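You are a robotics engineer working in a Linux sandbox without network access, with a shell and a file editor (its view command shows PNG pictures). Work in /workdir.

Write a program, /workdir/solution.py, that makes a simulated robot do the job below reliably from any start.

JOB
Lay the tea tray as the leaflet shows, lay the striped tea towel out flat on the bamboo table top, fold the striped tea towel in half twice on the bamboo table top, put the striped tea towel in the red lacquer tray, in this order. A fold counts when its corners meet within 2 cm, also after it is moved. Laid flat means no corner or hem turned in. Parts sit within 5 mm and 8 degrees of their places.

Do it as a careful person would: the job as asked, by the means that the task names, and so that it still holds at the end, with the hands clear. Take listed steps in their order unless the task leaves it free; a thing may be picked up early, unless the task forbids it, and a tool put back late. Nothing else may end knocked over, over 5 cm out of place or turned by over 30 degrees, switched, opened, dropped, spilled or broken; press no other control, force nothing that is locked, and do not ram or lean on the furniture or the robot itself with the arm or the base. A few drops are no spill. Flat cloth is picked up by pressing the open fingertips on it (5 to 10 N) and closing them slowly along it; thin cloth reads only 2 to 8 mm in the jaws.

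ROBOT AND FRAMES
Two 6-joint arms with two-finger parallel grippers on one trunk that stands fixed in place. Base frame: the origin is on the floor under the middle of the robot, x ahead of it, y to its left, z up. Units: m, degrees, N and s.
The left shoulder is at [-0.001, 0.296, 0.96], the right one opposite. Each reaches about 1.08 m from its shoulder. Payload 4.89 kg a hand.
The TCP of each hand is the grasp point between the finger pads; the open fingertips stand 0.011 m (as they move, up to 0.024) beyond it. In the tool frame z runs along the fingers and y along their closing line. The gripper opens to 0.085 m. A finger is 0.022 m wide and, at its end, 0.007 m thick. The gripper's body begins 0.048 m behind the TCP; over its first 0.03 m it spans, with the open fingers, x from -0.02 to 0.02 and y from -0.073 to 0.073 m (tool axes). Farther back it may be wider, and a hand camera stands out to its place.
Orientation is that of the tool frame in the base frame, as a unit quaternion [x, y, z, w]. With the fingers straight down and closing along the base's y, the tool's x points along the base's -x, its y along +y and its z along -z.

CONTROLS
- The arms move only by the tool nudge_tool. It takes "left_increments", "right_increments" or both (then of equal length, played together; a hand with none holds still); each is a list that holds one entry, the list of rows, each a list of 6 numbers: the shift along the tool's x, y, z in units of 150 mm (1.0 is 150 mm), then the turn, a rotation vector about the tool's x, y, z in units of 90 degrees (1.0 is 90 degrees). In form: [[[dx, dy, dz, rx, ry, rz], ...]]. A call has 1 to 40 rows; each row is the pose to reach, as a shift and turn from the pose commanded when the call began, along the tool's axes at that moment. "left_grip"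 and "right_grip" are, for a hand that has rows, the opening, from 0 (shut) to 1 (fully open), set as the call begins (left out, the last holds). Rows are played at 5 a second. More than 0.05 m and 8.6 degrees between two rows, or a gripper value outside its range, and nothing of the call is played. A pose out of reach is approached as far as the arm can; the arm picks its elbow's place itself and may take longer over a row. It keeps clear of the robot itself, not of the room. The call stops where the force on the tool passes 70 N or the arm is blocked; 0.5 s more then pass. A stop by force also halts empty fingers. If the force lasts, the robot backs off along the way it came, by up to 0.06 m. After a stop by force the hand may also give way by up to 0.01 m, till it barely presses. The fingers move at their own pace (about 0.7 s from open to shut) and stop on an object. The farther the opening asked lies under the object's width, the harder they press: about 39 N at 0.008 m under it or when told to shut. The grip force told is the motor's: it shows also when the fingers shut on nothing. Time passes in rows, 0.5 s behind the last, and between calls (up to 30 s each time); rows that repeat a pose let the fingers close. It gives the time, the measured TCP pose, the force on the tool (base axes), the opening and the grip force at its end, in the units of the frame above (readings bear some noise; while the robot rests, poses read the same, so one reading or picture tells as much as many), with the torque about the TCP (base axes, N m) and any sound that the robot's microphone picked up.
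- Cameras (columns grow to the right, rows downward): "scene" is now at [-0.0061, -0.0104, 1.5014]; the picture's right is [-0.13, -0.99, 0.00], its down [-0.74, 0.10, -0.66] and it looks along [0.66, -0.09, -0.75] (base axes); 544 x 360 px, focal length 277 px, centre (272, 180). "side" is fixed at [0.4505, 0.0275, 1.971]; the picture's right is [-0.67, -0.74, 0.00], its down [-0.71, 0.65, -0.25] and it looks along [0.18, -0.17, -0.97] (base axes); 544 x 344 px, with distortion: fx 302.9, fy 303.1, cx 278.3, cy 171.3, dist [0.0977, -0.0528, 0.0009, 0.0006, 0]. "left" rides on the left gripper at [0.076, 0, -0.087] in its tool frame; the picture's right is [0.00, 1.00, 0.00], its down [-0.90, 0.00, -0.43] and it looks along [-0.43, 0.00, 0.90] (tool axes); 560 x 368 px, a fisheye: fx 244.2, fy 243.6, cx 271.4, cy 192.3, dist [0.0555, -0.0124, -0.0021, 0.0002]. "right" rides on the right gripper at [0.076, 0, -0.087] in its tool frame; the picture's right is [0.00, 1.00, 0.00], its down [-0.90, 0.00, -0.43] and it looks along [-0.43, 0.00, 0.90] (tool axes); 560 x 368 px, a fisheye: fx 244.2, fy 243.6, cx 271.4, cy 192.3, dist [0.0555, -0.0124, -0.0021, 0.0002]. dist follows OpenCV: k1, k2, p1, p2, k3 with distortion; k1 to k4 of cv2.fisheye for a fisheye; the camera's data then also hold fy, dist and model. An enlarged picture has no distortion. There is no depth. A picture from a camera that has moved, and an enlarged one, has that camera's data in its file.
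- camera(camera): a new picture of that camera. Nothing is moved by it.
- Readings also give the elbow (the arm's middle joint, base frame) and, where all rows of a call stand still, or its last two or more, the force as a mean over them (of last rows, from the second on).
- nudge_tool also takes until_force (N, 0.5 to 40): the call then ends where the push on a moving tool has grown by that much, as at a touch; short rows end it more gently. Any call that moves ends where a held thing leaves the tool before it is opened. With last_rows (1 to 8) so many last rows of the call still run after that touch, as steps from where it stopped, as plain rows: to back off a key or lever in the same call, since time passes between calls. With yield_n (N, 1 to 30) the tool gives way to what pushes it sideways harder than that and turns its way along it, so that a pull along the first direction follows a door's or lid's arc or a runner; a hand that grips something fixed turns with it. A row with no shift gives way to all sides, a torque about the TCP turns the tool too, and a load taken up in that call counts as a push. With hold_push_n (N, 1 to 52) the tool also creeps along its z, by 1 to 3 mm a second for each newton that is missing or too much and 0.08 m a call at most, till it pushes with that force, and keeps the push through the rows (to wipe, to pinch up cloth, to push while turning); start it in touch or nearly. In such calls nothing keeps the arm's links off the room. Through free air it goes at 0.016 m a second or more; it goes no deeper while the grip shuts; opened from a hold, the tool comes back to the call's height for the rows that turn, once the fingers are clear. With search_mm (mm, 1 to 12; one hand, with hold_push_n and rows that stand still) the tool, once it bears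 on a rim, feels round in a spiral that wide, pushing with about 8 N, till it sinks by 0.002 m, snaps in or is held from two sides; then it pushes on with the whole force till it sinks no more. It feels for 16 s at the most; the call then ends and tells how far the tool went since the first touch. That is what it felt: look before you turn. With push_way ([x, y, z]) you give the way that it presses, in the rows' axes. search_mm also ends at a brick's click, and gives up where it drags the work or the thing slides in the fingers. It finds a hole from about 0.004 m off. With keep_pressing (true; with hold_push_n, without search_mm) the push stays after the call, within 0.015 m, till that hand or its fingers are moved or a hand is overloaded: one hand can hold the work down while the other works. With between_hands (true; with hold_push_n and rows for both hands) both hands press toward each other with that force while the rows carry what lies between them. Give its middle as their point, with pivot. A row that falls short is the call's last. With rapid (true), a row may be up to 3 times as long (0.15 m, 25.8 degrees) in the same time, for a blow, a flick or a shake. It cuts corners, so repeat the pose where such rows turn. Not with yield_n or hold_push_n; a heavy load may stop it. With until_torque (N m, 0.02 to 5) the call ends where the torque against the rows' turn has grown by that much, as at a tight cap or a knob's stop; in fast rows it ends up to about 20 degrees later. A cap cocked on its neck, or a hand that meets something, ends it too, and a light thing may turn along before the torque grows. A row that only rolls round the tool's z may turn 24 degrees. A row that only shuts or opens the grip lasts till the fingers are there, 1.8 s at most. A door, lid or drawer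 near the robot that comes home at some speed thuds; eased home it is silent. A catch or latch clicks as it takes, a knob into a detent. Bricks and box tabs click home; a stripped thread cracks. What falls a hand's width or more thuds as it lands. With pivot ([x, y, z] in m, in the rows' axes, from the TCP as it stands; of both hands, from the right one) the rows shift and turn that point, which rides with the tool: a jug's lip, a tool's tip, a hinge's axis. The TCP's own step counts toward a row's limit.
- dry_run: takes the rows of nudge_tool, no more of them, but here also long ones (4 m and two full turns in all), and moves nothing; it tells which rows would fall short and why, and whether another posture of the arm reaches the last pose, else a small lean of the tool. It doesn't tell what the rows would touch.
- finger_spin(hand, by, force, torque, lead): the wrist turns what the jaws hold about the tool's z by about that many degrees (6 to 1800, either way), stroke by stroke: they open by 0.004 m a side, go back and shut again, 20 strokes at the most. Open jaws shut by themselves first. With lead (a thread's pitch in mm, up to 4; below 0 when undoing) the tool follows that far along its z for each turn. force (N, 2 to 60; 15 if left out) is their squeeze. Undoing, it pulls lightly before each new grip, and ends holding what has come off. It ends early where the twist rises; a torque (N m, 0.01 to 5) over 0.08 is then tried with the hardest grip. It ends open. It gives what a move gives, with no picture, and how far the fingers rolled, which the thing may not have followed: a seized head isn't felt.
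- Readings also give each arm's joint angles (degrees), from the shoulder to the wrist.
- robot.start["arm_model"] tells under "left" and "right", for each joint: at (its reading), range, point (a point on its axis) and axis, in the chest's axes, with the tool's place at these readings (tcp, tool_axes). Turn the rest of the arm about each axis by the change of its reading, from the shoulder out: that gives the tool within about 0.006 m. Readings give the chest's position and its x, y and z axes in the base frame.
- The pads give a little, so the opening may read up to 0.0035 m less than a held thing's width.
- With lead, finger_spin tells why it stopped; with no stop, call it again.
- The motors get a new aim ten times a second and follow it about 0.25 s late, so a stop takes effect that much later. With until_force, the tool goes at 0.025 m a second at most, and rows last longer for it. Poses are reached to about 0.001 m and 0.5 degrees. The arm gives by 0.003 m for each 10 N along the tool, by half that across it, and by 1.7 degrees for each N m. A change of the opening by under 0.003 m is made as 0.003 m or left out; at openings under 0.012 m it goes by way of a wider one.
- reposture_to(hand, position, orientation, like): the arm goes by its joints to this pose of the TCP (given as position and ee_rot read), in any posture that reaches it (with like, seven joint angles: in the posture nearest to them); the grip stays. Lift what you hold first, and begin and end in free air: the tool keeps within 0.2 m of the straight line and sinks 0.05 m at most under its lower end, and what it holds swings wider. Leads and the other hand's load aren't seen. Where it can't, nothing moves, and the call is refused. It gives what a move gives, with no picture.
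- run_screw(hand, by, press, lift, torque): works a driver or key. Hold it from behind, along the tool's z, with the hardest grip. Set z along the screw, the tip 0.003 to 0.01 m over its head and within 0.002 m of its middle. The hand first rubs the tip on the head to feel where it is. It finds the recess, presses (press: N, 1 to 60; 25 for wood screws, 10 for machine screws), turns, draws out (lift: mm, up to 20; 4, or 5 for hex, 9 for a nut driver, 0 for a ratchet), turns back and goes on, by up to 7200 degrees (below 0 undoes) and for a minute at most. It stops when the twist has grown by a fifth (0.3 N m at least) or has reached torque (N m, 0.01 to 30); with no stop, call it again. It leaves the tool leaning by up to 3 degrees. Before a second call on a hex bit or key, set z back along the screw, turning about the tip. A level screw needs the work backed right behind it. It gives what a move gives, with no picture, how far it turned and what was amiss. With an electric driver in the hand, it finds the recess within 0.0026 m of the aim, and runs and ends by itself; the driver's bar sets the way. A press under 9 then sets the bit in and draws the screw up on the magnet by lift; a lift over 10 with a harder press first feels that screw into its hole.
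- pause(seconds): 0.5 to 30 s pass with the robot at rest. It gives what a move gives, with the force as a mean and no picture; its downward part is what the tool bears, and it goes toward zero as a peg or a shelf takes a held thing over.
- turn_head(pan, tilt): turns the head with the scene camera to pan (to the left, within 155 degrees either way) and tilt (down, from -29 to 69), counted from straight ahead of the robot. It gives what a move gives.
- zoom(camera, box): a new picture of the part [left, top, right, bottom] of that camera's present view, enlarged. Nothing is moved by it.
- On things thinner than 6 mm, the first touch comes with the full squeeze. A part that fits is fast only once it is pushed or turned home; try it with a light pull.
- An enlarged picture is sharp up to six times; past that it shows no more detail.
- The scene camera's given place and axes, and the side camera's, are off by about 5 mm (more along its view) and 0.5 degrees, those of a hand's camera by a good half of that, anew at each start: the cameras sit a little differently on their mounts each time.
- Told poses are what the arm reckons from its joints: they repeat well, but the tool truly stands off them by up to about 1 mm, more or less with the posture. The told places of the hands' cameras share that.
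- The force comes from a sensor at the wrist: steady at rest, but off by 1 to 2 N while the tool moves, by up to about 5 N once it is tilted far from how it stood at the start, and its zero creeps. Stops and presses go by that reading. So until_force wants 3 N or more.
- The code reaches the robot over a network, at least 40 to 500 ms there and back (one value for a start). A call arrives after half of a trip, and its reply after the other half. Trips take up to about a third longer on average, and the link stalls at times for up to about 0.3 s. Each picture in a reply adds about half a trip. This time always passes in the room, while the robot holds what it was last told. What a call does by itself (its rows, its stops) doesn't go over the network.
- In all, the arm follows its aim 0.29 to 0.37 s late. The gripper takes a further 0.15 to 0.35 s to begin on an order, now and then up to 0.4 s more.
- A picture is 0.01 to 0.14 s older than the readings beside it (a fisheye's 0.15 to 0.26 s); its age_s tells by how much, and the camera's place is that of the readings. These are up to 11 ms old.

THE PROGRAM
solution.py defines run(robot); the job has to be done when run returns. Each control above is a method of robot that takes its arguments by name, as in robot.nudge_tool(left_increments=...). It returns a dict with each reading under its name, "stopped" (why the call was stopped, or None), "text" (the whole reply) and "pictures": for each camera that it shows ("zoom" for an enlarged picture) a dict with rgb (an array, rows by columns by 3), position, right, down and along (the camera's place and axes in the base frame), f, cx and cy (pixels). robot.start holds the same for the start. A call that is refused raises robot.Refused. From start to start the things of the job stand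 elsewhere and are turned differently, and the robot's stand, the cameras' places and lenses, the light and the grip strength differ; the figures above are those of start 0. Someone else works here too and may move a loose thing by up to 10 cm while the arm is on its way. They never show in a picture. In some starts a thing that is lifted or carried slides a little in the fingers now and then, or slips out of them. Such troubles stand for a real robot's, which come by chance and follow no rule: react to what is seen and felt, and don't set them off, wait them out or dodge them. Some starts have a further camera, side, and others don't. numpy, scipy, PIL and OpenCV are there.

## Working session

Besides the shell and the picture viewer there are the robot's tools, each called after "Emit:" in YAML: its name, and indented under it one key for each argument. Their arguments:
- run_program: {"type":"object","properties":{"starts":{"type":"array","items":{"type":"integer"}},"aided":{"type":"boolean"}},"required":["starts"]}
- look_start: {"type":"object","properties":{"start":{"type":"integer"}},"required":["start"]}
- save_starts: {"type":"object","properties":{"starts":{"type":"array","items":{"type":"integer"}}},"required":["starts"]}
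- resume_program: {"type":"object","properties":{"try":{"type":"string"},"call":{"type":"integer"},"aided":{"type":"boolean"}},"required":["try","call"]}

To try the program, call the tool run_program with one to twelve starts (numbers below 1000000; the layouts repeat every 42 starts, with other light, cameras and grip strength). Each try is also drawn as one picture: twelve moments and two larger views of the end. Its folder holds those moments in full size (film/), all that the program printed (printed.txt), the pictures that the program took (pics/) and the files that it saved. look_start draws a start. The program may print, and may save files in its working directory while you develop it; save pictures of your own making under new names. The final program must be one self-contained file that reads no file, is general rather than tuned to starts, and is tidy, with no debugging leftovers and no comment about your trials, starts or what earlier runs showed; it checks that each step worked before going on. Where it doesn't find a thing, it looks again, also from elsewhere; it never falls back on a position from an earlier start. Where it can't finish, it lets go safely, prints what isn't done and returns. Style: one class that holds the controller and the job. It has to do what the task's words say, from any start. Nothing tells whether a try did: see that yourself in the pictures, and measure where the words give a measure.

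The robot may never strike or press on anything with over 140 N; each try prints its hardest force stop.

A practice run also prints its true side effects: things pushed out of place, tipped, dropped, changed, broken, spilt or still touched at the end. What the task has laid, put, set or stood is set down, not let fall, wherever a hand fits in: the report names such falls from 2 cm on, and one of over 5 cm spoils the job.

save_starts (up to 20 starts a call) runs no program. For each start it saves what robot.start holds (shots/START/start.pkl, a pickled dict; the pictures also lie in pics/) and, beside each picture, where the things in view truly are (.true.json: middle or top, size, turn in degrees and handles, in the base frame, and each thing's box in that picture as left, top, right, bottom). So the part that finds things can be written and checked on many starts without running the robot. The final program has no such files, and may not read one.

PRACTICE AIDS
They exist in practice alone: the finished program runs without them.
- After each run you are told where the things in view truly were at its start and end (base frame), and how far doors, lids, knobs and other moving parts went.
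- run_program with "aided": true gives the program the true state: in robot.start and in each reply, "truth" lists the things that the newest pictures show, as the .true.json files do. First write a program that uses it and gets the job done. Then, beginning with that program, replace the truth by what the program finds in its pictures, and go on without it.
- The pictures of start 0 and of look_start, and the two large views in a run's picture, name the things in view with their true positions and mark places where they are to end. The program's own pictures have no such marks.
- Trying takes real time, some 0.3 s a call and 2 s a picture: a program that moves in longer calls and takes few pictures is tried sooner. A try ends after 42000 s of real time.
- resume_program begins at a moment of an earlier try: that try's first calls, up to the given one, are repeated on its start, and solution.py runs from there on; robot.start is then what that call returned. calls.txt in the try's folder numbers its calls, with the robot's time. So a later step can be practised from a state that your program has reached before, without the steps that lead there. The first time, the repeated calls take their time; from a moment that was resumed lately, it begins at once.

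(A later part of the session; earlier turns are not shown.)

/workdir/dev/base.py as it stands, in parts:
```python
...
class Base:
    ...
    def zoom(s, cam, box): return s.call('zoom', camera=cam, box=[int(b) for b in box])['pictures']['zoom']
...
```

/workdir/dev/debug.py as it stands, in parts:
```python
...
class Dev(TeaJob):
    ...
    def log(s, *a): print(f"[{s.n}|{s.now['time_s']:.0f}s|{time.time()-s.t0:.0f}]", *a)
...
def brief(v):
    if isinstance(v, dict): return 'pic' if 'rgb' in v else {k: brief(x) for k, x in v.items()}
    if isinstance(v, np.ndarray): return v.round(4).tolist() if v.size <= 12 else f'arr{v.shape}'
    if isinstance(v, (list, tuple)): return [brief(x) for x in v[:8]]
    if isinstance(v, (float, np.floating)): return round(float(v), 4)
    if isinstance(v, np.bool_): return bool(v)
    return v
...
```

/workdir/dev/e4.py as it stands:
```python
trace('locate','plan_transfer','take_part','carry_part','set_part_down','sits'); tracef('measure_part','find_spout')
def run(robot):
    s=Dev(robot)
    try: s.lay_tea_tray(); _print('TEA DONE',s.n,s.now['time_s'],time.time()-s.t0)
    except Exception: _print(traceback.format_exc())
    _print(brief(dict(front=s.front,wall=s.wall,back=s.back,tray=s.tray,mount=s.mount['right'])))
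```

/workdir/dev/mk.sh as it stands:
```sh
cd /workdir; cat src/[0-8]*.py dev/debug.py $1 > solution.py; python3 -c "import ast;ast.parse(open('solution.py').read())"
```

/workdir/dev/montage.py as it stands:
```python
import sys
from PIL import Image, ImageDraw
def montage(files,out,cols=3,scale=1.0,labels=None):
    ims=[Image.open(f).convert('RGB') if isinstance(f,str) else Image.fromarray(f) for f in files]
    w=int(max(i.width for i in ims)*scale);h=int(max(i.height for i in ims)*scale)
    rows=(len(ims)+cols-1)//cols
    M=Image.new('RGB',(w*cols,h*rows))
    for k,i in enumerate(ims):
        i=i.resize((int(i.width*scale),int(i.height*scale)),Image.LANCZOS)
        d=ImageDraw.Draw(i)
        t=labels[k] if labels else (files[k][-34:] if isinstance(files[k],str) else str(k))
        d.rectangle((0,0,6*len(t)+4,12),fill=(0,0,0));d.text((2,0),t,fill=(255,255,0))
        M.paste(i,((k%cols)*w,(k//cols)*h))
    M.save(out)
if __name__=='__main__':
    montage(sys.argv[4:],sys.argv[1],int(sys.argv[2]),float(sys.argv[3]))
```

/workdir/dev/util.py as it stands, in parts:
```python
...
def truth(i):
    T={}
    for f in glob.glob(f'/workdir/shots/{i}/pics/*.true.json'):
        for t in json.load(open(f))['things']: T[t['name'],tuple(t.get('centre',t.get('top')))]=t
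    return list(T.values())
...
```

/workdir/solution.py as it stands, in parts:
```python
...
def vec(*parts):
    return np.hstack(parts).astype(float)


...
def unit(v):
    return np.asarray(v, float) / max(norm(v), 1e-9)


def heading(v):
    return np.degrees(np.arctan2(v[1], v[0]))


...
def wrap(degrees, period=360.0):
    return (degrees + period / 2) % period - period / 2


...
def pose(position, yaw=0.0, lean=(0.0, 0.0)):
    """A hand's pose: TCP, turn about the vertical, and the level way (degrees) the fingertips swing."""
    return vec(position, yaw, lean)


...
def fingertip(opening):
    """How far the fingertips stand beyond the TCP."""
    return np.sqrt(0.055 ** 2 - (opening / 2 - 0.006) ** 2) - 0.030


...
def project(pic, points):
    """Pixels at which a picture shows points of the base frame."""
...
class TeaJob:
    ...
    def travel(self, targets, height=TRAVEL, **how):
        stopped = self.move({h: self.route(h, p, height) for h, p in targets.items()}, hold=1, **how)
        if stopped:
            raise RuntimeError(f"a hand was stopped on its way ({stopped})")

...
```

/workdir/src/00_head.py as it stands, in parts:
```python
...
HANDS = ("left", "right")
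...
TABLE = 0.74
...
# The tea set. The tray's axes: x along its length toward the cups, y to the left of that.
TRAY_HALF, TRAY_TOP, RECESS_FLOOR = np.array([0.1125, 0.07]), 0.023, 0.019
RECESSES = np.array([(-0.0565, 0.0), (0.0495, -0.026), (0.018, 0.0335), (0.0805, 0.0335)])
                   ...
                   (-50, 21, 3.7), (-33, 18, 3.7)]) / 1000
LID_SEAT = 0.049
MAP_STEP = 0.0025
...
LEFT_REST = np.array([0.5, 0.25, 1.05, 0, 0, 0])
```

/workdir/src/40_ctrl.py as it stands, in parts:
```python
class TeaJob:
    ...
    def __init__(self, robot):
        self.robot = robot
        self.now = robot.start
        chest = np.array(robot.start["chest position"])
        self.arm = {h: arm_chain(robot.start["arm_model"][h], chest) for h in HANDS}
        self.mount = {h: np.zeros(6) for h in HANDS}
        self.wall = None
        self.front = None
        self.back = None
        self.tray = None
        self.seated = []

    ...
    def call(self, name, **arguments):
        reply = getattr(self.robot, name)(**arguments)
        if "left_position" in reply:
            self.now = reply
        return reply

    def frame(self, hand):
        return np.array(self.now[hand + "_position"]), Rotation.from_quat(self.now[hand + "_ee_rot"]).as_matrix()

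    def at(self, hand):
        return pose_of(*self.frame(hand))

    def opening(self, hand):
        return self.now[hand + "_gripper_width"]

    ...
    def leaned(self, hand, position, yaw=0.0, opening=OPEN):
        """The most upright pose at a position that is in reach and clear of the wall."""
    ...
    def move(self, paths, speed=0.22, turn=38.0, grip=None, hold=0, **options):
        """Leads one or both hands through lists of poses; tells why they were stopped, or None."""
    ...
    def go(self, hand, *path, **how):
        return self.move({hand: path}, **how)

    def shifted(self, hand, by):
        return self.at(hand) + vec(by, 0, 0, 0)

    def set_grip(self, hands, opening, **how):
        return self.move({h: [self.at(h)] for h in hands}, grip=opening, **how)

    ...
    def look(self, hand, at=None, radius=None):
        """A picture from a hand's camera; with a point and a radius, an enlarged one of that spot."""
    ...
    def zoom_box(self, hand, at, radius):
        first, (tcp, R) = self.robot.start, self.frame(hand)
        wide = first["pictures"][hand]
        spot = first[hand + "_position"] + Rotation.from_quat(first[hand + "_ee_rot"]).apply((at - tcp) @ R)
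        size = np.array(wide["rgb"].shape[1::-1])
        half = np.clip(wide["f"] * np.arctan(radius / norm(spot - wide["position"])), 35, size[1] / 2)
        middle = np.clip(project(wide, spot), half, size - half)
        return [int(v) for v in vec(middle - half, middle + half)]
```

Emit:
run_program:
  starts: [2,5,27]
  aided: true

```text
start 2: the program ran to its end; ended at 159 s after 91 calls; force stops 0; side effects: none; picture: runs/007_start2/film.png
truly, at the start (base frame, m): clay teapot middle [0.604, -0.494, 0.767], turned -87.0 degrees; teapot lid middle [0.499, -0.543, 0.754], turned -34.0 degrees; small tea cup middle [0.503, -0.316, 0.756], turned -95.0 degrees; small tea cup middle [0.572, -0.367, 0.756], turned -180.0 degrees; small tea cup middle [0.616, -0.247, 0.756], turned -159.0 degrees; striped tea towel middle [0.78, -0.132, 0.759], its own corners [[0.768, -0.012, 0.741], [0.74, -0.129, 0.742], [0.78, -0.25, 0.741], [0.836, -0.078, 0.76]], 22% lying open; bamboo table top top [0.784, -0.12, 0.74], turned -90.0 degrees; towel tray top [0.639, 0.199, 0.744], turned -103.0 degrees; red lacquer tray middle [0.639, 0.199, 0.749], turned -103.0 degrees; tea tray middle [0.734, -0.435, 0.751], turned -90.0 degrees
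truly, at the end (base frame, m): clay teapot middle [0.733, -0.496, 0.785], turned -90.0 degrees; teapot lid middle [0.734, -0.496, 0.82], turned -34.0 degrees; small tea cup middle [0.7, -0.356, 0.774], turned -95.0 degrees; small tea cup middle [0.76, -0.387, 0.774], turned -179.0 degrees; small tea cup middle [0.701, -0.42, 0.774], turned -160.0 degrees; striped tea towel middle [0.78, -0.132, 0.759], its own corners [[0.768, -0.012, 0.741], [0.74, -0.129, 0.742], [0.78, -0.25, 0.741], [0.836, -0.078, 0.76]], 22% lying open; bamboo table top top [0.784, -0.12, 0.74], turned -90.0 degrees; towel tray top [0.639, 0.199, 0.744], turned -103.0 degrees; tea tray middle [0.734, -0.435, 0.751], turned -90.0 degrees; leaflet middle [0.974, -0.339, 0.873], turned -97.0 degrees; red lacquer tray middle [0.639, 0.199, 0.749], turned -103.0 degrees
TEA DONE 91 158.6 300.3673105239868
{'front': 0.437, 'wall': -0.591, 'back': 0.8667, 'tray': [0.7347, -0.4363, 89.5289], 'mount': [-0.0015, 0.001, -0.0029, 0.0011, -0.0019, 0.0]}

start 5: the program ran to its end; ended at 197 s after 108 calls; force stops 0; side effects: none; picture: runs/007_start5/film.png
truly, at the start (base frame, m): clay teapot middle [0.679, -0.547, 0.767], turned 61.0 degrees; teapot lid middle [0.572, -0.613, 0.754], turned 145.0 degrees; small tea cup middle [0.552, -0.524, 0.756], turned 69.0 degrees; small tea cup middle [0.609, -0.358, 0.756], turned 66.0 degrees; small tea cup middle [0.712, -0.301, 0.756], turned 77.0 degrees; striped tea towel middle [0.787, -0.189, 0.76], its own corners [[0.755, -0.068, 0.741], [0.753, -0.191, 0.741], [0.815, -0.295, 0.741], [0.907, -0.181, 0.741]], 24% lying open; bamboo table top top [0.884, -0.22, 0.74], turned -90.0 degrees; towel tray top [0.781,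 0.077, 0.744], turned -109.0 degrees; red lacquer tray middle [0.781, 0.077, 0.749], turned -109.0 degrees
truly, at the end (base frame, m): clay teapot middle [0.837, -0.594, 0.785], turned -92.0 degrees; teapot lid middle [0.839, -0.594, 0.82], turned 145.0 degrees; small tea cup middle [0.801, -0.52, 0.774], turned 69.0 degrees; small tea cup middle [0.8, -0.457, 0.774], turned 65.0 degrees; small tea cup middle [0.86, -0.488, 0.774], turned 78.0 degrees; striped tea towel middle [0.787, -0.189, 0.76], its own corners [[0.755, -0.068, 0.741], [0.753, -0.191, 0.741], [0.815, -0.295, 0.741], [0.907, -0.181, 0.741]], 24% lying open; bamboo table top top [0.884, -0.22, 0.74], turned -90.0 degrees; towel tray top [0.781, 0.077, 0.744], turned -109.0 degrees; tea tray middle [0.834, -0.535, 0.751], turned -90.0 degrees; leaflet middle [1.043, -0.332, 0.873], turned -84.0 degrees; red lacquer tray middle [0.781, 0.077, 0.749], turned -109.0 degrees
TEA DONE 108 197.3 377.75285387039185
{'front': 0.535, 'wall': -0.693, 'back': 0.9277, 'tray': [0.8337, -0.5381, 90.1356], 'mount': [0.0018, 0.001, 0.0016, 0.0002, -0.0027, -0.003]}

start 27: the program ran to its end; ended at 170 s after 91 calls; force stops 0; side effects: none; picture: runs/007_start27/film.png
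truly, at the start (base frame, m): clay teapot middle [0.587, -0.589, 0.767], turned -121.0 degrees; teapot lid middle [0.465, -0.662, 0.754], turned -166.0 degrees; small tea cup middle [0.48, -0.55, 0.756], turned 99.0 degrees; small tea cup middle [0.543, -0.259, 0.756], turned 128.0 degrees; small tea cup middle [0.591, -0.427, 0.756], turned 79.0 degrees; striped tea towel middle [0.683, -0.184, 0.76], its own corners [[0.679, -0.062, 0.741], [0.641, -0.175, 0.741], [0.681, -0.297, 0.741], [0.739, -0.103, 0.761]], 25% lying open; bamboo table top top [0.784, -0.22, 0.74], turned -90.0 degrees; towel tray top [0.666, 0.101, 0.744], turned -99.0 degrees; red lacquer tray middle [0.666, 0.101, 0.749], turned -99.0 degrees
truly, at the end (base frame, m): clay teapot middle [0.735, -0.595, 0.785], turned -90.0 degrees; teapot lid middle [0.734, -0.595, 0.82], turned -166.0 degrees; small tea cup middle [0.7, -0.518, 0.774], turned 98.0 degrees; small tea cup middle [0.7, -0.456, 0.774], turned 128.0 degrees; small tea cup middle [0.759, -0.487, 0.774], turned 80.0 degrees; striped tea towel middle [0.683, -0.184, 0.76], its own corners [[0.679, -0.062, 0.741], [0.641, -0.175, 0.741], [0.681, -0.297, 0.741], [0.739, -0.103, 0.761]], 25% lying open; bamboo table top top [0.784, -0.22, 0.74], turned -90.0 degrees; towel tray top [0.666, 0.101, 0.744], turned -99.0 degrees; tea tray middle [0.734, -0.535, 0.751], turned -90.0 degrees; leaflet middle [1.009, -0.407, 0.873], turned -89.0 degrees; red lacquer tray middle [0.666, 0.101, 0.749], turned -99.0 degrees
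TEA DONE 91 169.8 320.0497851371765
{'front': 0.431, 'wall': -0.685, 'back': 0.8831, 'tray': [0.7331, -0.5355, 90.2885], 'mount': [-0.0001, 0.0023, 0.0016, 0.0002, 0.0022, -0.0034]}
```

```bash
cd /workdir; cut -c1-260 runs/007_start2/log.txt
```

```text
    measure_part ['pic', 'teapot', [0.6058, -0.491, 0.74], 0.02] -> [0.605, -0.4925, 0.74]
    find_spout [['pic'], [0.605, -0.4925, 0.74]] -> [93.0, 124.8728]
[15|22s|38] locate ['teapot', 0] -> [[0.605, -0.4925, 0.74], 93.0, 'arr(401, 561)']
[15|22s|39] plan_transfer ['teapot', [0.605, -0.4925, 0.74], 93.0, 'arr(401, 561)', [0.7342, -0.4928, 0.759], -3.4711] -> [[0.605, -0.4912, 0.7736, 93.0, 1.0467, -19.9726], [0.7342, -0.4915, 0.7926, 89.5289, -0.1644, -19.9993]]
    measure_part ['pic', 'teapot', [0.605, -0.4925, 0.74], 0.008] -> [0.6049, -0.4915, 0.74]
[20|34s|59] take_part ['teapot', [0.605, -0.4925, 0.74], [0.605, -0.4912, 0.7736, 93.0, 1.0467, -19.9726], 'arr(401, 561)'] -> True
[21|37s|68] carry_part ['teapot', [-0.0001, 0.0013, 0.0336], [0.7342, -0.4915, 0.7926, 89.5289, -0.1644, -19.9993], [0.7342, -0.4928, 0.759], 'arr(401, 561)'] -> True
    measure_part ['pic', 'teapot', [0.7338, -0.4931, 0.7767]] -> [0.7347, -0.493, 0.7727]
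[24|41s|79] set_part_down ['teapot', [0.0, 0.0013, 0.0336], [0.7342, -0.4928, 0.759]] -> True
    measure_part ['pic', 'teapot', [0.7342, -0.4928, 0.759], 0.008] -> [0.7343, -0.4942, 0.759]
    find_spout [['pic'], [0.7343, -0.4942, 0.759]] -> [90.0, 93.9087]
[27|44s|86] sits ['teapot', [0.7342, -0.4928, 0.759]] -> True
    measure_part ['pic', 'lid', [0.4978, -0.543, 0.74], 0.02] -> [0.5, -0.543, 0.74]
[31|51s|100] locate ['lid', 0] -> [[0.5, -0.543, 0.74], None, 'arr(401, 561)']
[31|51s|102] plan_transfer ['lid', [0.5, -0.543, 0.74], None, 'arr(401, 561)', [0.7343, -0.4942, 0.808], None] -> [[0.5, -0.5312, 0.7818, 90.0, -0.0, -35.0], [0.7343, -0.4825, 0.8498, 90.0, -0.0, -35.0]]
    measure_part ['pic', 'lid', [0.5, -0.543, 0.74], 0.008] -> [0.5004, -0.5411, 0.74]
[36|64s|122] take_part ['lid', [0.5, -0.543, 0.74], [0.5, -0.5312, 0.7818, 90.0, -0.0, -35.0], 'arr(401, 561)'] -> True
[37|68s|131] carry_part ['lid', [0.0, 0.0117, 0.0418], [0.7343, -0.4825, 0.8498, 90.0, -0.0, -35.0], [0.7343, -0.4942, 0.808], 'arr(401, 561)'] -> True
    measure_part ['pic', 'lid', [0.7347, -0.4937, 0.8248]] -> None
[40|72s|142] set_part_down ['lid', [0.0, 0.0117, 0.0418], [0.7343, -0.4942, 0.808]] -> True
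    measure_part ['pic', 'lid', [0.7343, -0.4942, 0.808], 0.008] -> None
[43|75s|149] sits ['lid', [0.7343, -0.4942, 0.808]] -> True
    measure_part ['pic', 'cup', [0.5698, -0.367, 0.74], 0.02] -> [0.5723, -0.3663, 0.74]
[47|82s|161] locate ['cup', 0] -> [[0.5723, -0.3663, 0.74], None, 'arr(401, 561)']
[47|82s|164] plan_transfer ['cup', [0.5723, -0.3663, 0.74], None, 'arr(401, 561)', [0.7611, -0.387, 0.759], None] -> [[0.5725, -0.3661, 0.7757, 30.0, -4.3301, -2.5], [0.7614, -0.3869, 0.7947, 30.0, -4.3301, -2.5]]
    measure_part ['pic', 'cup', [0.5723, -0.3663, 0.74], 0.008] -> [0.5729, -0.366, 0.74]
[52|93s|179] take_part ['cup', [0.5723, -0.3663, 0.74], [0.5725, -0.3661, 0.7757, 30.0, -4.3301, -2.5], 'arr(401, 561)'] -> True
[53|96s|186] carry_part ['cup', [0.0003, 0.0002, 0.0357], [0.7614, -0.3869, 0.7947, 30.0, -4.3301, -2.5], [0.7611, -0.387, 0.759], 'arr(401, 561)'] -> True
    measure_part ['pic', 'cup', [0.7611, -0.3879, 0.776]] -> [0.7606, -0.388, 0.7772]
[56|100s|195] set_part_down ['cup', [0.0003, 0.0002, 0.0357], [0.7611, -0.387, 0.759]] -> True
    measure_part ['pic', 'cup', [0.7611, -0.387, 0.759], 0.008] -> [0.7607, -0.3867, 0.759]
[59|104s|201] sits ['cup', [0.7611, -0.387, 0.759]] -> True
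    measure_part ['pic', 'cup', [0.6158, -0.249, 0.74], 0.02] -> [0.6165, -0.2462, 0.74]
[63|109s|210] locate ['cup', 0] -> [[0.6165, -0.2462, 0.74], None, 'arr(401, 561)']
[63|109s|212] plan_transfer ['cup', [0.6165, -0.2462, 0.74], None, 'arr(401, 561)', [0.7013, -0.418, 0.759], None] -> [[0.6158, -0.246, 0.7764, -15.0, 9.6593, -2.5882], [0.7006, -0.4178, 0.7954, -15.0, 9.6593, -2.5882]]
    measure_part ['pic', 'cup', [0.6165, -0.2462, 0.74], 0.008] -> [0.6163, -0.2465, 0.74]
[68|119s|228] take_part ['cup', [0.6165, -0.2462, 0.74], [0.6158, -0.246, 0.7764, -15.0, 9.6593, -2.5882], 'arr(401, 561)'] -> True
[69|124s|235] carry_part ['cup', [-0.0007, 0.0002, 0.0364], [0.7006, -0.4178, 0.7954, -15.0, 9.6593, -2.5882], [0.7013, -0.418, 0.759], 'arr(401, 561)'] -> True
    measure_part ['pic', 'cup', [0.7012, -0.419, 0.776]] -> [0.7006, -0.4181, 0.7767]
[72|128s|244] set_part_down ['cup', [-0.0007, 0.0002, 0.0364], [0.7013, -0.418, 0.759]] -> True
    measure_part ['pic', 'cup', [0.7013, -0.418, 0.759], 0.008] -> [0.7011, -0.4188, 0.759]
[75|131s|251] sits ['cup', [0.7013, -0.418, 0.759]] -> True
    measure_part ['pic', 'cup', [0.4998, -0.315, 0.74], 0.02] -> [0.5035, -0.3157, 0.74]
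[79|136s|261] locate ['cup', 0] -> [[0.5035, -0.3157, 0.74], None, 'arr(401, 561)']
[79|136s|262] plan_transfer ['cup', [0.5035, -0.3157, 0.74], None, 'arr(401, 561)', [0.7018, -0.3555, 0.759], None] -> [[0.5034, -0.3154, 0.7757, 105.0, 1.2941, -4.8296], [0.7018, -0.3552, 0.7947, 105.0, 1.2941, -4.8296]]
    measure_part ['pic', 'cup', [0.5035, -0.3157, 0.74], 0.008] -> [0.5036, -0.315, 0.74]
[84|148s|281] take_part ['cup', [0.5035, -0.3157, 0.74], [0.5034, -0.3154, 0.7757, 105.0, 1.2941, -4.8296], 'arr(401, 561)'] -> True
[85|151s|287] carry_part ['cup', [-0.0001, 0.0003, 0.0357], [0.7018, -0.3552, 0.7947, 105.0, 1.2941, -4.8296], [0.7018, -0.3555, 0.759], 'arr(401, 561)'] -> True
    measure_part ['pic', 'cup', [0.7022, -0.3554, 0.7778]] -> [0.7029, -0.356, 0.7793]
[88|155s|295] set_part_down ['cup', [-0.0001, 0.0003, 0.0357], [0.7018, -0.3555, 0.759]] -> True
    measure_part ['pic', 'cup', [0.7018, -0.3555, 0.759], 0.008] -> [0.7013, -0.3555, 0.759]
[91|159s|300] sits ['cup', [0.7018, -0.3555, 0.759]] -> True
```

```bash
cd /workdir
sed -i 's/0.023, 0.019/0.023, 0.018/; s/LID_SEAT = 0.049/LID_SEAT = 0.048/' src/00_head.py
python3 - <<'E'
s=open('src/40_ctrl.py').read()
s=s.replace("        self.now = robot.start\n","        self.first = self.now = robot.start\n").replace("first, (tcp, R) = self.robot.start, self.frame(hand)","first, (tcp, R) = self.first, self.frame(hand)")
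open('src/40_ctrl.py','w').write(s)
E
cat >> dev/debug.py <<'E'

import base64, zlib, types
def checkpoint(s, name=''):
    d = {k: v for k, v in s.__dict__.items() if k not in ('robot', 'first', 'now', 't0')}
    pickle.dump(d, open(f'state{s.n:03d}.pkl', 'wb')); s.log('CHECKPOINT', s.n, name)
def resumed(robot):
    first, state = pickle.loads(zlib.decompress(base64.b64decode(BLOB)))
    s = Dev(types.SimpleNamespace(start=first)); s.robot = robot; s.__dict__.update(state)
    s.call('pause', seconds=0.5)
    return s
E
cat > dev/blob.py <<'E'
# usage: blob.py start (statefile | python dict)
import sys,pickle,base64,zlib,numpy as np
st=pickle.load(open(f'/workdir/shots/{sys.argv[1]}/start.pkl','rb'))
for p in st['pictures'].values(): p['rgb']=p['rgb']*0
state=pickle.load(open(sys.argv[2],'rb')) if sys.argv[2].endswith('.pkl') else eval(sys.argv[2])
open('/workdir/solution.py','a').write('\nBLOB=%r\n'%base64.b64encode(zlib.compress(pickle.dumps((st,state)))).decode())
E
cat > dev/cl0.py <<'E'
def corners(s): return np.array(s.truth['striped tea towel'][0]['own_corners'])
def rep(s,tag):
    sc=s.call('camera',camera='scene')['pictures']['scene'] if not hasattr(s,'sc') else s.sc; s.sc={k:v for k,v in sc.items() if k!='rgb'}
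    u=project(sc,vec(s.front+.2,s.wall+.44,.85)); s.call('zoom',camera='scene',box=[int(u[0]-120),int(u[1]-80),int(u[0]+120),int(u[1]+80)])
    t=s.truth['striped tea towel'][0]; s.log(tag,t['own_corners'],t['lies_open'],t['top_z'],[(s.opening(h),s.now[h+'_force']) for h in HANDS])
def pinch(s,T,opening=.03,force=7):
    z=TABLE+fingertip(opening)
    s.travel({h:pose(vec(xy,z+.03),yaw) for h,(xy,yaw) in T.items()},grip=opening,height=TABLE+.12)
    s.move({h:[pose(vec(xy,z+.003),yaw)] for h,(xy,yaw) in T.items()},speed=.06)
    s.set_grip(T,opening,hold=3,hold_push_n=force); s.log('pressed',[(s.at(h)[2].round(4),s.now[h+'_force']) for h in T])
    s.set_grip(T,0,hold=5,hold_push_n=force); s.log('shut',[(s.at(h)[2].round(4),s.now[h+'_force'],s.opening(h)) for h in T])
def view(s,h):
    s.travel({h:s.leaned(h,vec(s.front+.22,s.wall+.44,1.03))}); s.look(h,vec(s.front+.2,s.wall+.44,TABLE),.25)
def yaw_along(d,mid=0): return mid+wrap(heading(d)-mid,180)
E
cat dev/cl0.py > dev/e5.py; cat >> dev/e5.py <<'E'
def run(robot):
    s=resumed(robot); F,W=s.front,s.wall
    view(s,'right'); C=corners(s); mid=np.array(s.truth['striped tea towel'][0]['centre'])
    d=unit((mid-C[2])[:2])
    pinch(s,{'right':(C[2][:2]+.018*d,yaw_along(d,30))})
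    s.go('right',s.shifted('right',.15*Z),s.leaned('right',vec(F+.2,W+.45,1.19),30),s.leaned('right',vec(F+.13,W+.55,1.19),30),hold=3); rep(s,'hang')
    s.go('right',s.leaned('right',vec(F+.13,W+.51,1.12),30),pose((F+.13,W+.17,.85),60)); rep(s,'streak')
    s.travel({'left':pose((F+.18,W+.52,1.0),0)}); s.look('left',vec(F+.13,W+.4,TABLE),.22)
    C=corners(s); d=unit((C[2]-C[0])[:2])
    pinch(s,{'left':(C[0][:2]+.018*d,yaw_along(d,-30))})
    yc=W+.44
    def both(x,z,half,yl,yr): return {'left':s.leaned('left',vec(x,yc+half,z),yl),'right':s.leaned('right',vec(x,yc-half,z),yr)}
    def mv(*ws,**k): s.move({h:[w[h] for w in ws] for h in HANDS},**k)
    mv(both(F+.13,1.02,.16,-90,90),both(F+.27,1.02,.185,-90,90),hold=3); rep(s,'diag')
    mv(both(F+.25,.95,.185,-90,90),both(F+.06,.78,.185,-90,90),speed=.15); rep(s,'diag laid')
    s.set_grip(['right'],.03); s.go('right',s.shifted('right',.1*Z)); view(s,'right'); C=corners(s)
    k=1; d=unit((C[0]+C[2])[:2]/2-C[k][:2]); checkpoint(s)
    pinch(s,{'right':(C[k][:2]+.018*d,yaw_along(d,0))})
    mv(both(F+.15,1.0,.12,-90,45),both(F+.3,1.06,.145,-90,90),hold=3); rep(s,'edge')
    mv(both(F+.31,1.0,.145,-90,90),both(F+.07,.772,.145,-90,90),speed=.15); rep(s,'laid')
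    s.set_grip(HANDS,.03); s.move({h:[s.shifted(h,.1*Z)] for h in HANDS}); s.travel({'left':LEFT_REST}); view(s,'right'); rep(s,'free'); checkpoint(s)
E
sh dev/mk.sh dev/e5.py; python3 dev/blob.py 2 "dict(n=91,front=.437,wall=-.591,back=.8667,tray=np.array([0.7347, -0.4363, 89.5289]),mount={'left':np.zeros(6),'right':np.array([-0.0015, 0.001, -0.0029, 0.0011, -0.0019, 0.0])})"; tail -2 runs/007_start2/calls.txt
```

```text
90 158.6 s nudge_tool
91 158.6 s zoom
```

Emit:
resume_program:
  try: "007_start2"
  call: 91
  aided: true

```text
start 2: the program ran to its end; ended at 238 s after 40 calls; force stops 0; side effects: none; picture: runs/008_start2/film.png
truly, at the start (base frame, m): clay teapot middle [0.604, -0.494, 0.767], turned -87.0 degrees; teapot lid middle [0.499, -0.543, 0.754], turned -34.0 degrees; small tea cup middle [0.503, -0.316, 0.756], turned -95.0 degrees; small tea cup middle [0.572, -0.367, 0.756], turned -180.0 degrees; small tea cup middle [0.616, -0.247, 0.756], turned -159.0 degrees; striped tea towel middle [0.78, -0.132, 0.759], its own corners [[0.768, -0.012, 0.741], [0.74, -0.129, 0.742], [0.78, -0.25, 0.741], [0.836, -0.078, 0.76]], 22% lying open; bamboo table top top [0.784, -0.12, 0.74], turned -90.0 degrees; towel tray top [0.639, 0.199, 0.744], turned -103.0 degrees; red lacquer tray middle [0.639, 0.199, 0.749], turned -103.0 degrees; tea tray middle [0.734, -0.435, 0.751], turned -90.0 degrees
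truly, at the end (base frame, m): clay teapot middle [0.733, -0.496, 0.785], turned -90.0 degrees; teapot lid middle [0.734, -0.496, 0.82], turned -34.0 degrees; small tea cup middle [0.7, -0.356, 0.774], turned -95.0 degrees; small tea cup middle [0.76, -0.387, 0.774], turned -179.0 degrees; small tea cup middle [0.701, -0.42, 0.774], turned -160.0 degrees; striped tea towel middle [0.649, -0.044, 0.75], its own corners [[0.509, 0.014, 0.762], [0.803, -0.048, 0.742], [0.557, -0.185, 0.747], [0.753, -0.081, 0.755]], 34% lying open; bamboo table top top [0.784, -0.12, 0.74], turned -90.0 degrees; towel tray top [0.639, 0.199, 0.744], turned -103.0 degrees; red lacquer tray middle [0.639, 0.199, 0.749], turned -103.0 degrees; tea tray middle [0.734, -0.435, 0.751], turned -90.0 degrees; leaflet middle [0.974, -0.339, 0.873], turned -97.0 degrees
```

```bash
cd /workdir; R=$(ls -d runs/008*); echo $R; cut -c1-260 $R/log.txt; tail -1 $R/calls.txt; ls $R/pics/*.png | wc -l; python3 dev/montage.py view/m.jpg 4 .85 $(ls $R/pics/*zoom.png | tail -11)
```

```text
runs/008_start2
[97|171s|29] pressed [(np.float64(0.7658), [-1.7, -0.7, 7.4])]
[98|173s|46] shut [(np.float64(0.7663), [-2.4, -0.8, 6.8], 0.002)]
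[101|178s|72] hang [[0.578, 0.023, 0.741], [0.539, -0.024, 0.885], [0.557, -0.063, 1.161], [0.514, -0.035, 0.86]] 0.09 1.175 [(0.0853, [-0.3, 0.2, -0.2]), (0.002, [-0.1, -0.9, -0.8])]
[103|181s|89] streak [[0.568, -0.009, 0.744], [0.531, -0.219, 0.741], [0.568, -0.446, 0.824], [0.546, -0.203, 0.741]] 0.47 0.838 [(0.0853, [-0.6, 0.2, -0.2]), (0.002, [-0.2, 0.3, -0.7])]
[108|191s|143] pressed [(np.float64(0.765), [-1.3, 1.4, 8.1])]
[109|198s|201] shut [(np.float64(0.7657), [-1.5, 0.8, 6.9], 0.0024)]
[111|201s|230] diag [[0.708, 0.053, 1.001], [0.708, -0.195, 0.754], [0.712, -0.366, 0.99], [0.71, -0.129, 0.773]] 0.22 1.007 [(0.0024, [0.3, 0.1, 0.7]), (0.0016, [-0.3, -0.1, -0.7])]
[113|204s|253] diag laid [[0.498, 0.051, 0.765], [0.704, -0.2, 0.741], [0.498, -0.367, 0.752], [0.695, -0.128, 0.741]] 0.48 0.777 [(0.0024, [0.2, -0.3, 0.3]), (0.0016, [0.0, -1.1, -0.4])]
[117|211s|283] CHECKPOINT 117 
[120|216s|308] pressed [(np.float64(0.7652), [-2.2, -0.5, 7.9])]
[121|219s|326] shut [(np.float64(0.7656), [-2.3, -1.1, 6.1], 0.0)]
[123|224s|351] edge [[0.738, 0.012, 1.044], [0.806, -0.064, 0.741], [0.557, -0.177, 0.746], [0.786, -0.014, 0.787]] 0.23 1.044 [(0.0024, [-0.4, -0.6, 0.0]), (0.0, [-0.6, -0.4, -0.9])]
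[125|227s|374] laid [[0.508, 0.011, 0.756], [0.802, -0.05, 0.748], [0.557, -0.185, 0.747], [0.749, -0.084, 0.756]] 0.33 0.78 [(0.0027, [0.9, 0.7, 1.4]), (0.0, [-0.7, -0.4, -0.5])]
[131|238s|400] free [[0.509, 0.014, 0.762], [0.803, -0.048, 0.742], [0.557, -0.185, 0.747], [0.753, -0.081, 0.755]] 0.34 0.774 [(0.0296, [0.3, -0.3, 0.9]), (0.03, [0.3, -0.6, -0.5])]
[131|238s|400] CHECKPOINT 131 
131 238.1 s zoom
13
```

View /workdir/view/m.jpg

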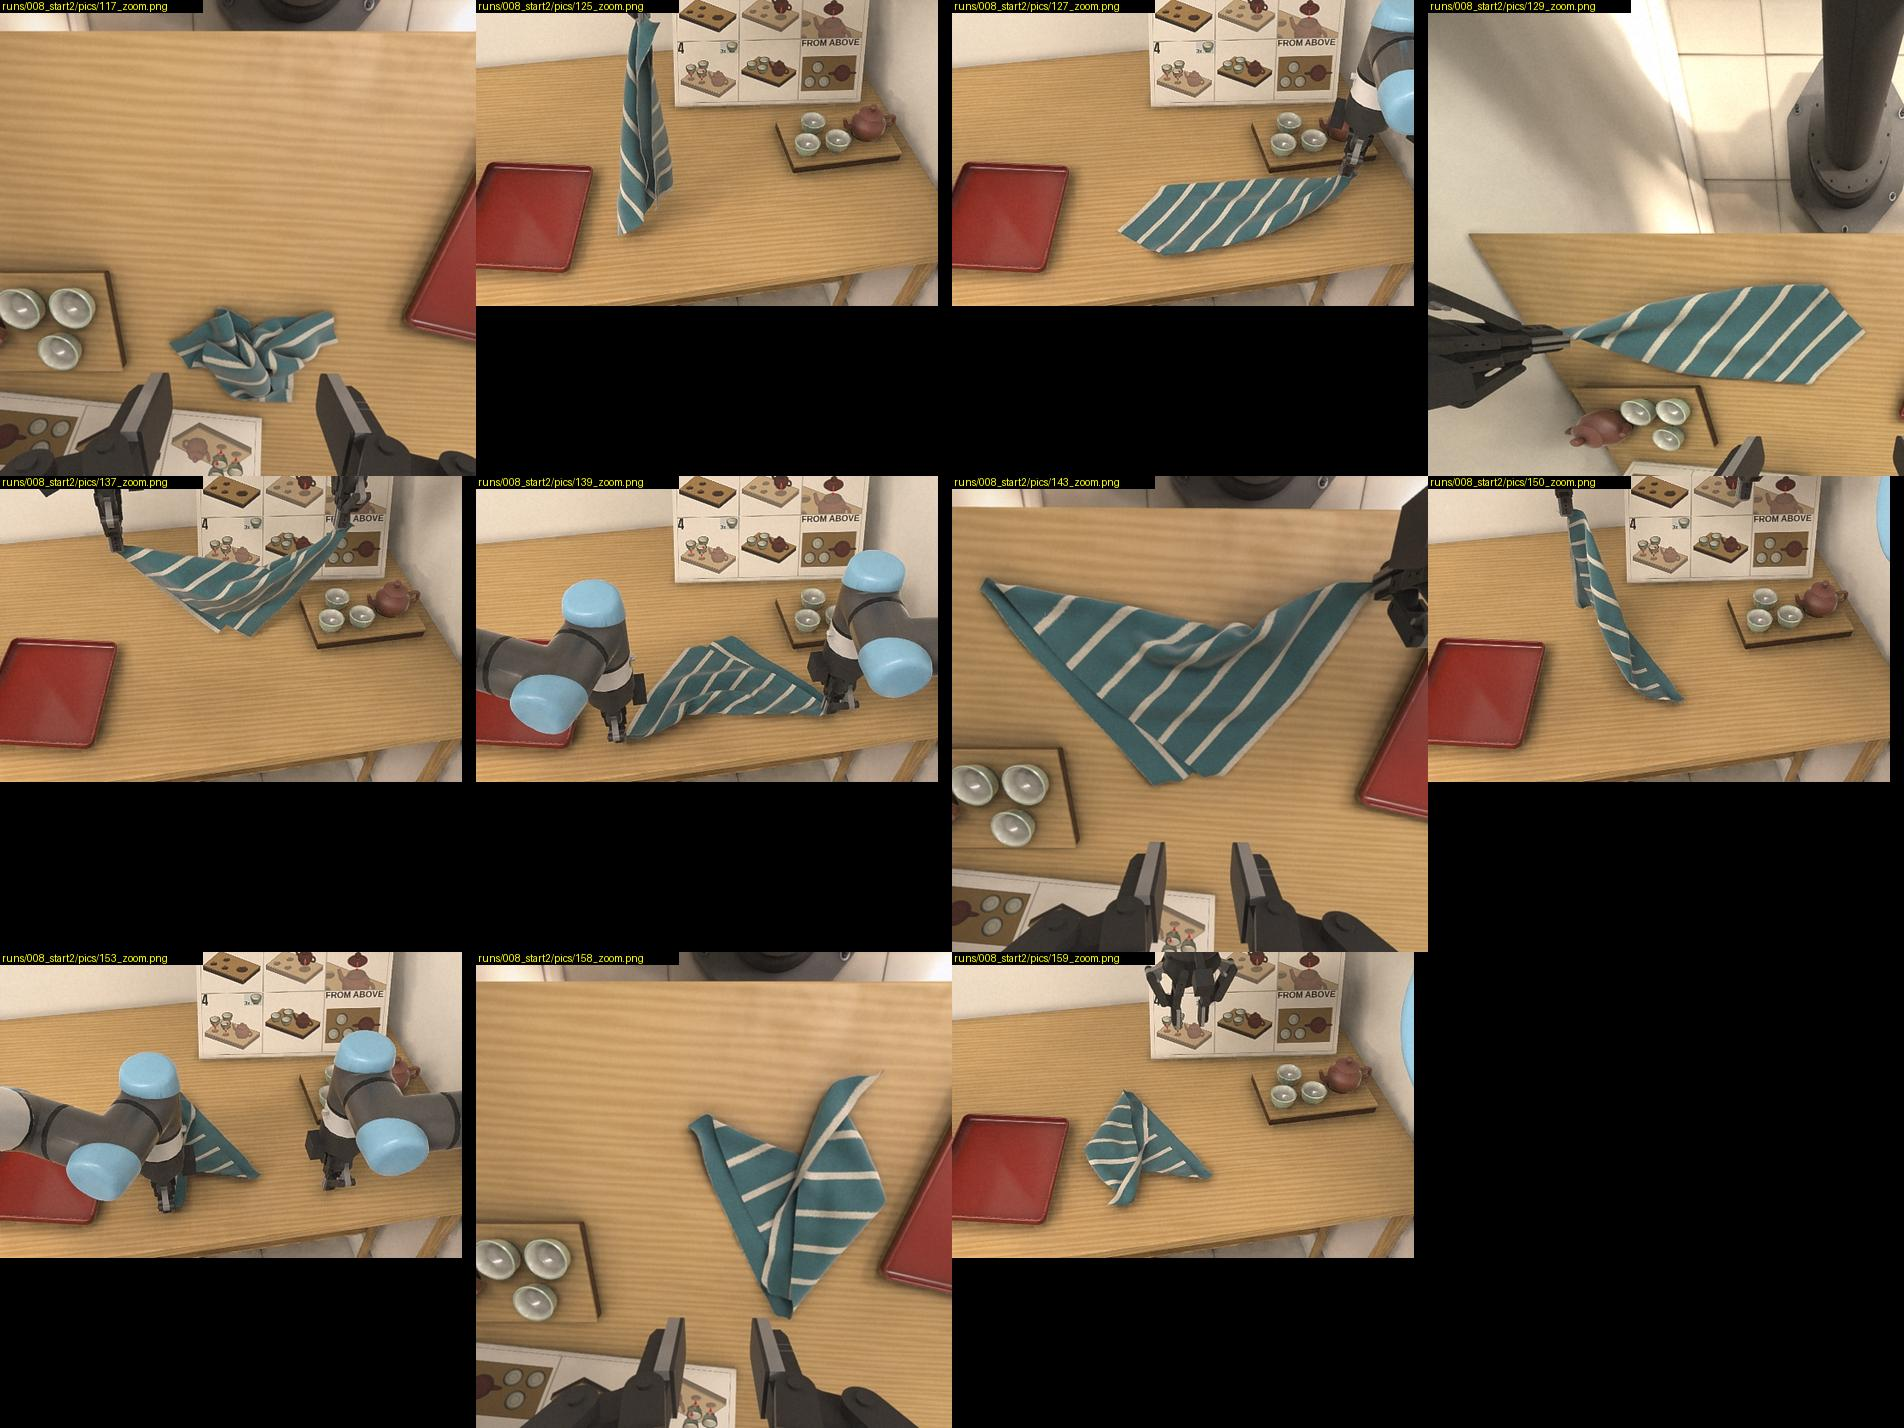

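```bash
cd /workdir
cat > dev/cl0.py <<'E'
def corners(s): return np.array(s.truth['striped tea towel'][0]['own_corners'])
def rep(s,tag,at=None,r=120):
    sc=s.call('camera',camera='scene')['pictures']['scene'] if not hasattr(s,'sc') else s.sc; s.sc={k:v for k,v in sc.items() if k!='rgb'}
    u=project(sc,vec(s.front+.2,s.wall+.44,.85) if at is None else at); s.call('zoom',camera='scene',box=[int(u[0]-r),int(u[1]-r/1.5),int(u[0]+r),int(u[1]+r/1.5)])
    t=s.truth['striped tea towel'][0]; s.log(tag,t['own_corners'],t['lies_open'],t['top_z'],[(s.opening(h),s.now[h+'_force']) for h in HANDS])
def pinch(s,T,opening=.03,force=7,pics=False):
    z=TABLE+fingertip(opening)
    s.travel({h:pose(vec(xy,z+.03),yaw) for h,(xy,yaw) in T.items()},grip=opening,height=TABLE+.12)
    s.move({h:[pose(vec(xy,z+.002),yaw)] for h,(xy,yaw) in T.items()},speed=.06)
    s.set_grip(T,opening,hold=3,hold_push_n=force); s.log('pressed',brief([(s.at(h)[2],s.now[h+'_force']) for h in T]))
    if pics:
        for h in T: s.look(h,vec(T[h][0],TABLE),.05)
    s.set_grip(T,0,hold=5,hold_push_n=force); s.log('shut',brief([(s.at(h)[2],s.now[h+'_force'],s.opening(h)) for h in T]))
    if pics:
        for h in T: s.look(h,vec(T[h][0],TABLE),.05)
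def view(s,h):
    s.travel({h:s.leaned(h,vec(s.front+.22,s.wall+.44,1.06))}); s.look(h,vec(s.front+.2,s.wall+.44,TABLE),.27)
def yaw_along(d,mid=0): return mid+wrap(heading(d)-mid,180)
def both(s,x,z,yc,half,yl,yr): return {'left':s.leaned('left',vec(x,yc+half,z),yl),'right':s.leaned('right',vec(x,yc-half,z),yr)}
def mv(s,*ws,**k): s.move({h:[w[h] for w in ws] for h in HANDS},**k)
E
cat dev/cl0.py > dev/e5.py; cat >> dev/e5.py <<'E'
def run(robot):
    s=resumed(robot); F,W=s.front,s.wall
    s.truth={}; rep(s,'start'); C=corners(s); mid=np.array(s.truth['striped tea towel'][0]['centre'])
    d=unit((mid-C[2])[:2])
    pinch(s,{'right':(C[2][:2]+.018*d,yaw_along(d,30))})
    s.go('right',s.shifted('right',.15*Z),s.leaned('right',vec(F+.2,W+.45,1.22),30),s.leaned('right',vec(F+.13,W+.58,1.22),30),hold=3)
    s.go('right',s.leaned('right',vec(F+.13,W+.54,1.15),30),pose((F+.13,W+.18,.87),60)); rep(s,'streak')
    C=corners(s); d=unit((C[2]-C[0])[:2])
    pinch(s,{'left':(C[0][:2]+.018*d,yaw_along(d,-30))},pics=True)
    yc=W+.44
    mv(s,both(s,F+.13,1.03,yc,.19,-90,90),both(s,F+.28,1.03,yc,.205,-90,90),hold=3); rep(s,'diag')
    mv(s,both(s,F+.28,1.03,yc,.212,-90,90),hold=3); rep(s,'diag')
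    mv(s,both(s,F+.26,.96,yc,.212,-90,90),both(s,F+.04,.78,yc-.03,.212,-90,90),speed=.15)
    s.set_grip(['right'],.03); s.go('right',s.shifted('right',.1*Z)); view(s,'right'); C=corners(s)
    k=3; d=unit((C[0]+C[2])[:2]/2-C[k][:2]); checkpoint(s)
    pinch(s,{'right':(C[k][:2]+.018*d,yaw_along(d,0))},pics=True)
    mv(s,both(s,F+.15,1.0,yc,.11,-90,45),both(s,F+.32,1.13,yc,.135,-90,90),hold=3); rep(s,'edge')
    mv(s,both(s,F+.33,1.07,yc,.135,-70,70),both(s,F+.03,.772,yc,.135,-45,45),speed=.15); rep(s,'laid')
    s.set_grip(HANDS,.03); s.move({h:[s.shifted(h,.1*Z)] for h in HANDS}); s.travel({'left':LEFT_REST}); view(s,'right'); rep(s,'free'); checkpoint(s)
E
echo "dict(n=91,front=.437,wall=-.591,back=.8667,tray=np.array([0.7347, -0.4363, 89.5289]),mount={'left':np.zeros(6),'right':np.array([-0.0015, 0.001, -0.0029, 0.0011, -0.0019, 0.0])})" > dev/st2.txt
cat > dev/last.sh <<'E'
cd /workdir; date; R=$(ls -d runs/* | tail -1); echo $R; cut -c1-240 $R/log.txt; tail -1 $R/calls.txt; python3 - $R $1 $2 <<'P'
import sys,glob; sys.path.insert(0,'dev')
from montage import montage
from PIL import Image; import numpy as np
fs=sorted(glob.glob(sys.argv[1]+'/pics/*zoom.png')); n=int(sys.argv[2]) if len(sys.argv)>2 else 4; w=int(sys.argv[3]) if len(sys.argv)>3 else 400
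def sq(f):
    i=Image.open(f).convert('RGB'); m=min(i.size); a=(i.width-m)//2
    return np.array(i.resize((w,int(w*i.height/i.width)),Image.LANCZOS))
montage([sq(f) for f in fs],'view/m.jpg',n,1,[f[-12:-9] for f in fs])
P
E
sh dev/mk.sh dev/e5.py; python3 dev/blob.py 2 "$(cat dev/st2.txt)"
```

```text
(no output)
```

Emit:
resume_program:
  try: "007_start2"
  call: 91
  aided: true

```text
start 2: the program ran to its end; ended at 234 s after 41 calls; force stops 0; side effects: none; picture: runs/009_start2/film.png
truly, at the start (base frame, m): clay teapot middle [0.604, -0.494, 0.767], turned -87.0 degrees; teapot lid middle [0.499, -0.543, 0.754], turned -34.0 degrees; small tea cup middle [0.503, -0.316, 0.756], turned -95.0 degrees; small tea cup middle [0.572, -0.367, 0.756], turned -180.0 degrees; small tea cup middle [0.616, -0.247, 0.756], turned -159.0 degrees; striped tea towel middle [0.78, -0.132, 0.759], its own corners [[0.768, -0.012, 0.741], [0.74, -0.129, 0.742], [0.78, -0.25, 0.741], [0.836, -0.078, 0.76]], 22% lying open; bamboo table top top [0.784, -0.12, 0.74], turned -90.0 degrees; towel tray top [0.639, 0.199, 0.744], turned -103.0 degrees; red lacquer tray middle [0.639, 0.199, 0.749], turned -103.0 degrees; tea tray middle [0.734, -0.435, 0.751], turned -90.0 degrees
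truly, at the end (base frame, m): clay teapot middle [0.733, -0.496, 0.785], turned -90.0 degrees; teapot lid middle [0.734, -0.496, 0.82], turned -34.0 degrees; small tea cup middle [0.7, -0.356, 0.774], turned -95.0 degrees; small tea cup middle [0.76, -0.387, 0.774], turned -179.0 degrees; small tea cup middle [0.701, -0.42, 0.774], turned -160.0 degrees; striped tea towel middle [0.669, -0.039, 0.755], its own corners [[0.452, -0.013, 0.747], [0.772, 0.0, 0.745], [0.641, -0.072, 0.747], [0.741, 0.006, 0.757]], 26% lying open; bamboo table top top [0.784, -0.12, 0.74], turned -90.0 degrees; towel tray top [0.639, 0.199, 0.744], turned -103.0 degrees; red lacquer tray middle [0.639, 0.199, 0.749], turned -103.0 degrees; tea tray middle [0.734, -0.435, 0.751], turned -90.0 degrees; leaflet middle [0.974, -0.339, 0.873], turned -97.0 degrees
```

```bash
sh /workdir/dev/last.sh
```

```text
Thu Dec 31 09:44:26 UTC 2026
runs/009_start2
[94|160s|3] start [[0.768, -0.012, 0.741], [0.74, -0.129, 0.742], [0.78, -0.25, 0.741], [0.836, -0.078, 0.76]] 0.22 0.812 [(0.0853, [-0.1, -0.2, 0.2]), (0.0648, [-0.5, -0.7, -0.3])]
[97|165s|19] pressed [[0.7659, [-1.5, -0.3, 5.8]]]
[98|172s|65] shut [[0.7666, [-1.9, -0.5, 7.7], 0.0027]]
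[101|180s|127] streak [[0.56, -0.004, 0.743], [0.531, -0.223, 0.742], [0.568, -0.435, 0.842], [0.538, -0.201, 0.741]] 0.41 0.856 [(0.0853, [0.2, 0.3, 0.4]), (0.0024, [-0.4, 0.1, -0.4])]
[104|187s|176] pressed [[0.7651, [-1.1, 1.0, 7.4]]]
[106|193s|236] shut [[0.7655, [-0.3, 0.0, 6.4], 0.0024]]
[109|197s|267] diag [[0.718, 0.071, 1.011], [0.718, -0.196, 0.776], [0.73, -0.377, 1.006], [0.72, -0.132, 0.797]] 0.16 1.018 [(0.0024, [0.2, -0.2, 0.6]), (0.0024, [-1.0, -0.2, -0.6])]
[111|199s|280] diag [[0.717, 0.078, 1.015], [0.708, -0.191, 0.785], [0.73, -0.384, 1.005], [0.716, -0.13, 0.806]] 0.12 1.017 [(0.0024, [0.0, -0.5, -0.3]), (0.0024, [-0.2, 0.5, -0.2])]
[116|208s|350] CHECKPOINT 116 
[119|214s|381] pressed [[0.7652, [-1.8, -0.7, 7.1]]]
[121|217s|411] shut [[0.7656, [-1.2, 0.1, 6.6], 0.0]]
[124|221s|442] edge [[0.76, 0.001, 1.112], [0.757, -0.025, 0.791], [0.645, -0.068, 0.756], [0.75, 0.006, 0.847]] 0.11 1.113 [(0.0024, [-0.1, -0.3, 0.4]), (0.0, [-0.2, -0.1, -0.5])]
[126|226s|470] laid [[0.456, -0.006, 0.756], [0.772, 0.0, 0.745], [0.641, -0.072, 0.748], [0.74, 0.006, 0.757]] 0.26 0.796 [(0.0024, [0.6, -0.3, 0.9]), (0.0, [-0.2, -0.2, -0.4])]
[132|234s|494] free [[0.452, -0.013, 0.747], [0.772, 0.0, 0.745], [0.641, -0.072, 0.747], [0.741, 0.006, 0.757]] 0.26 0.795 [(0.0296, [-0.1, -0.1, 0.1]), (0.03, [-0.7, -0.1, -0.4])]
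[132|234s|494] CHECKPOINT 132 
132 234.4 s zoom
```

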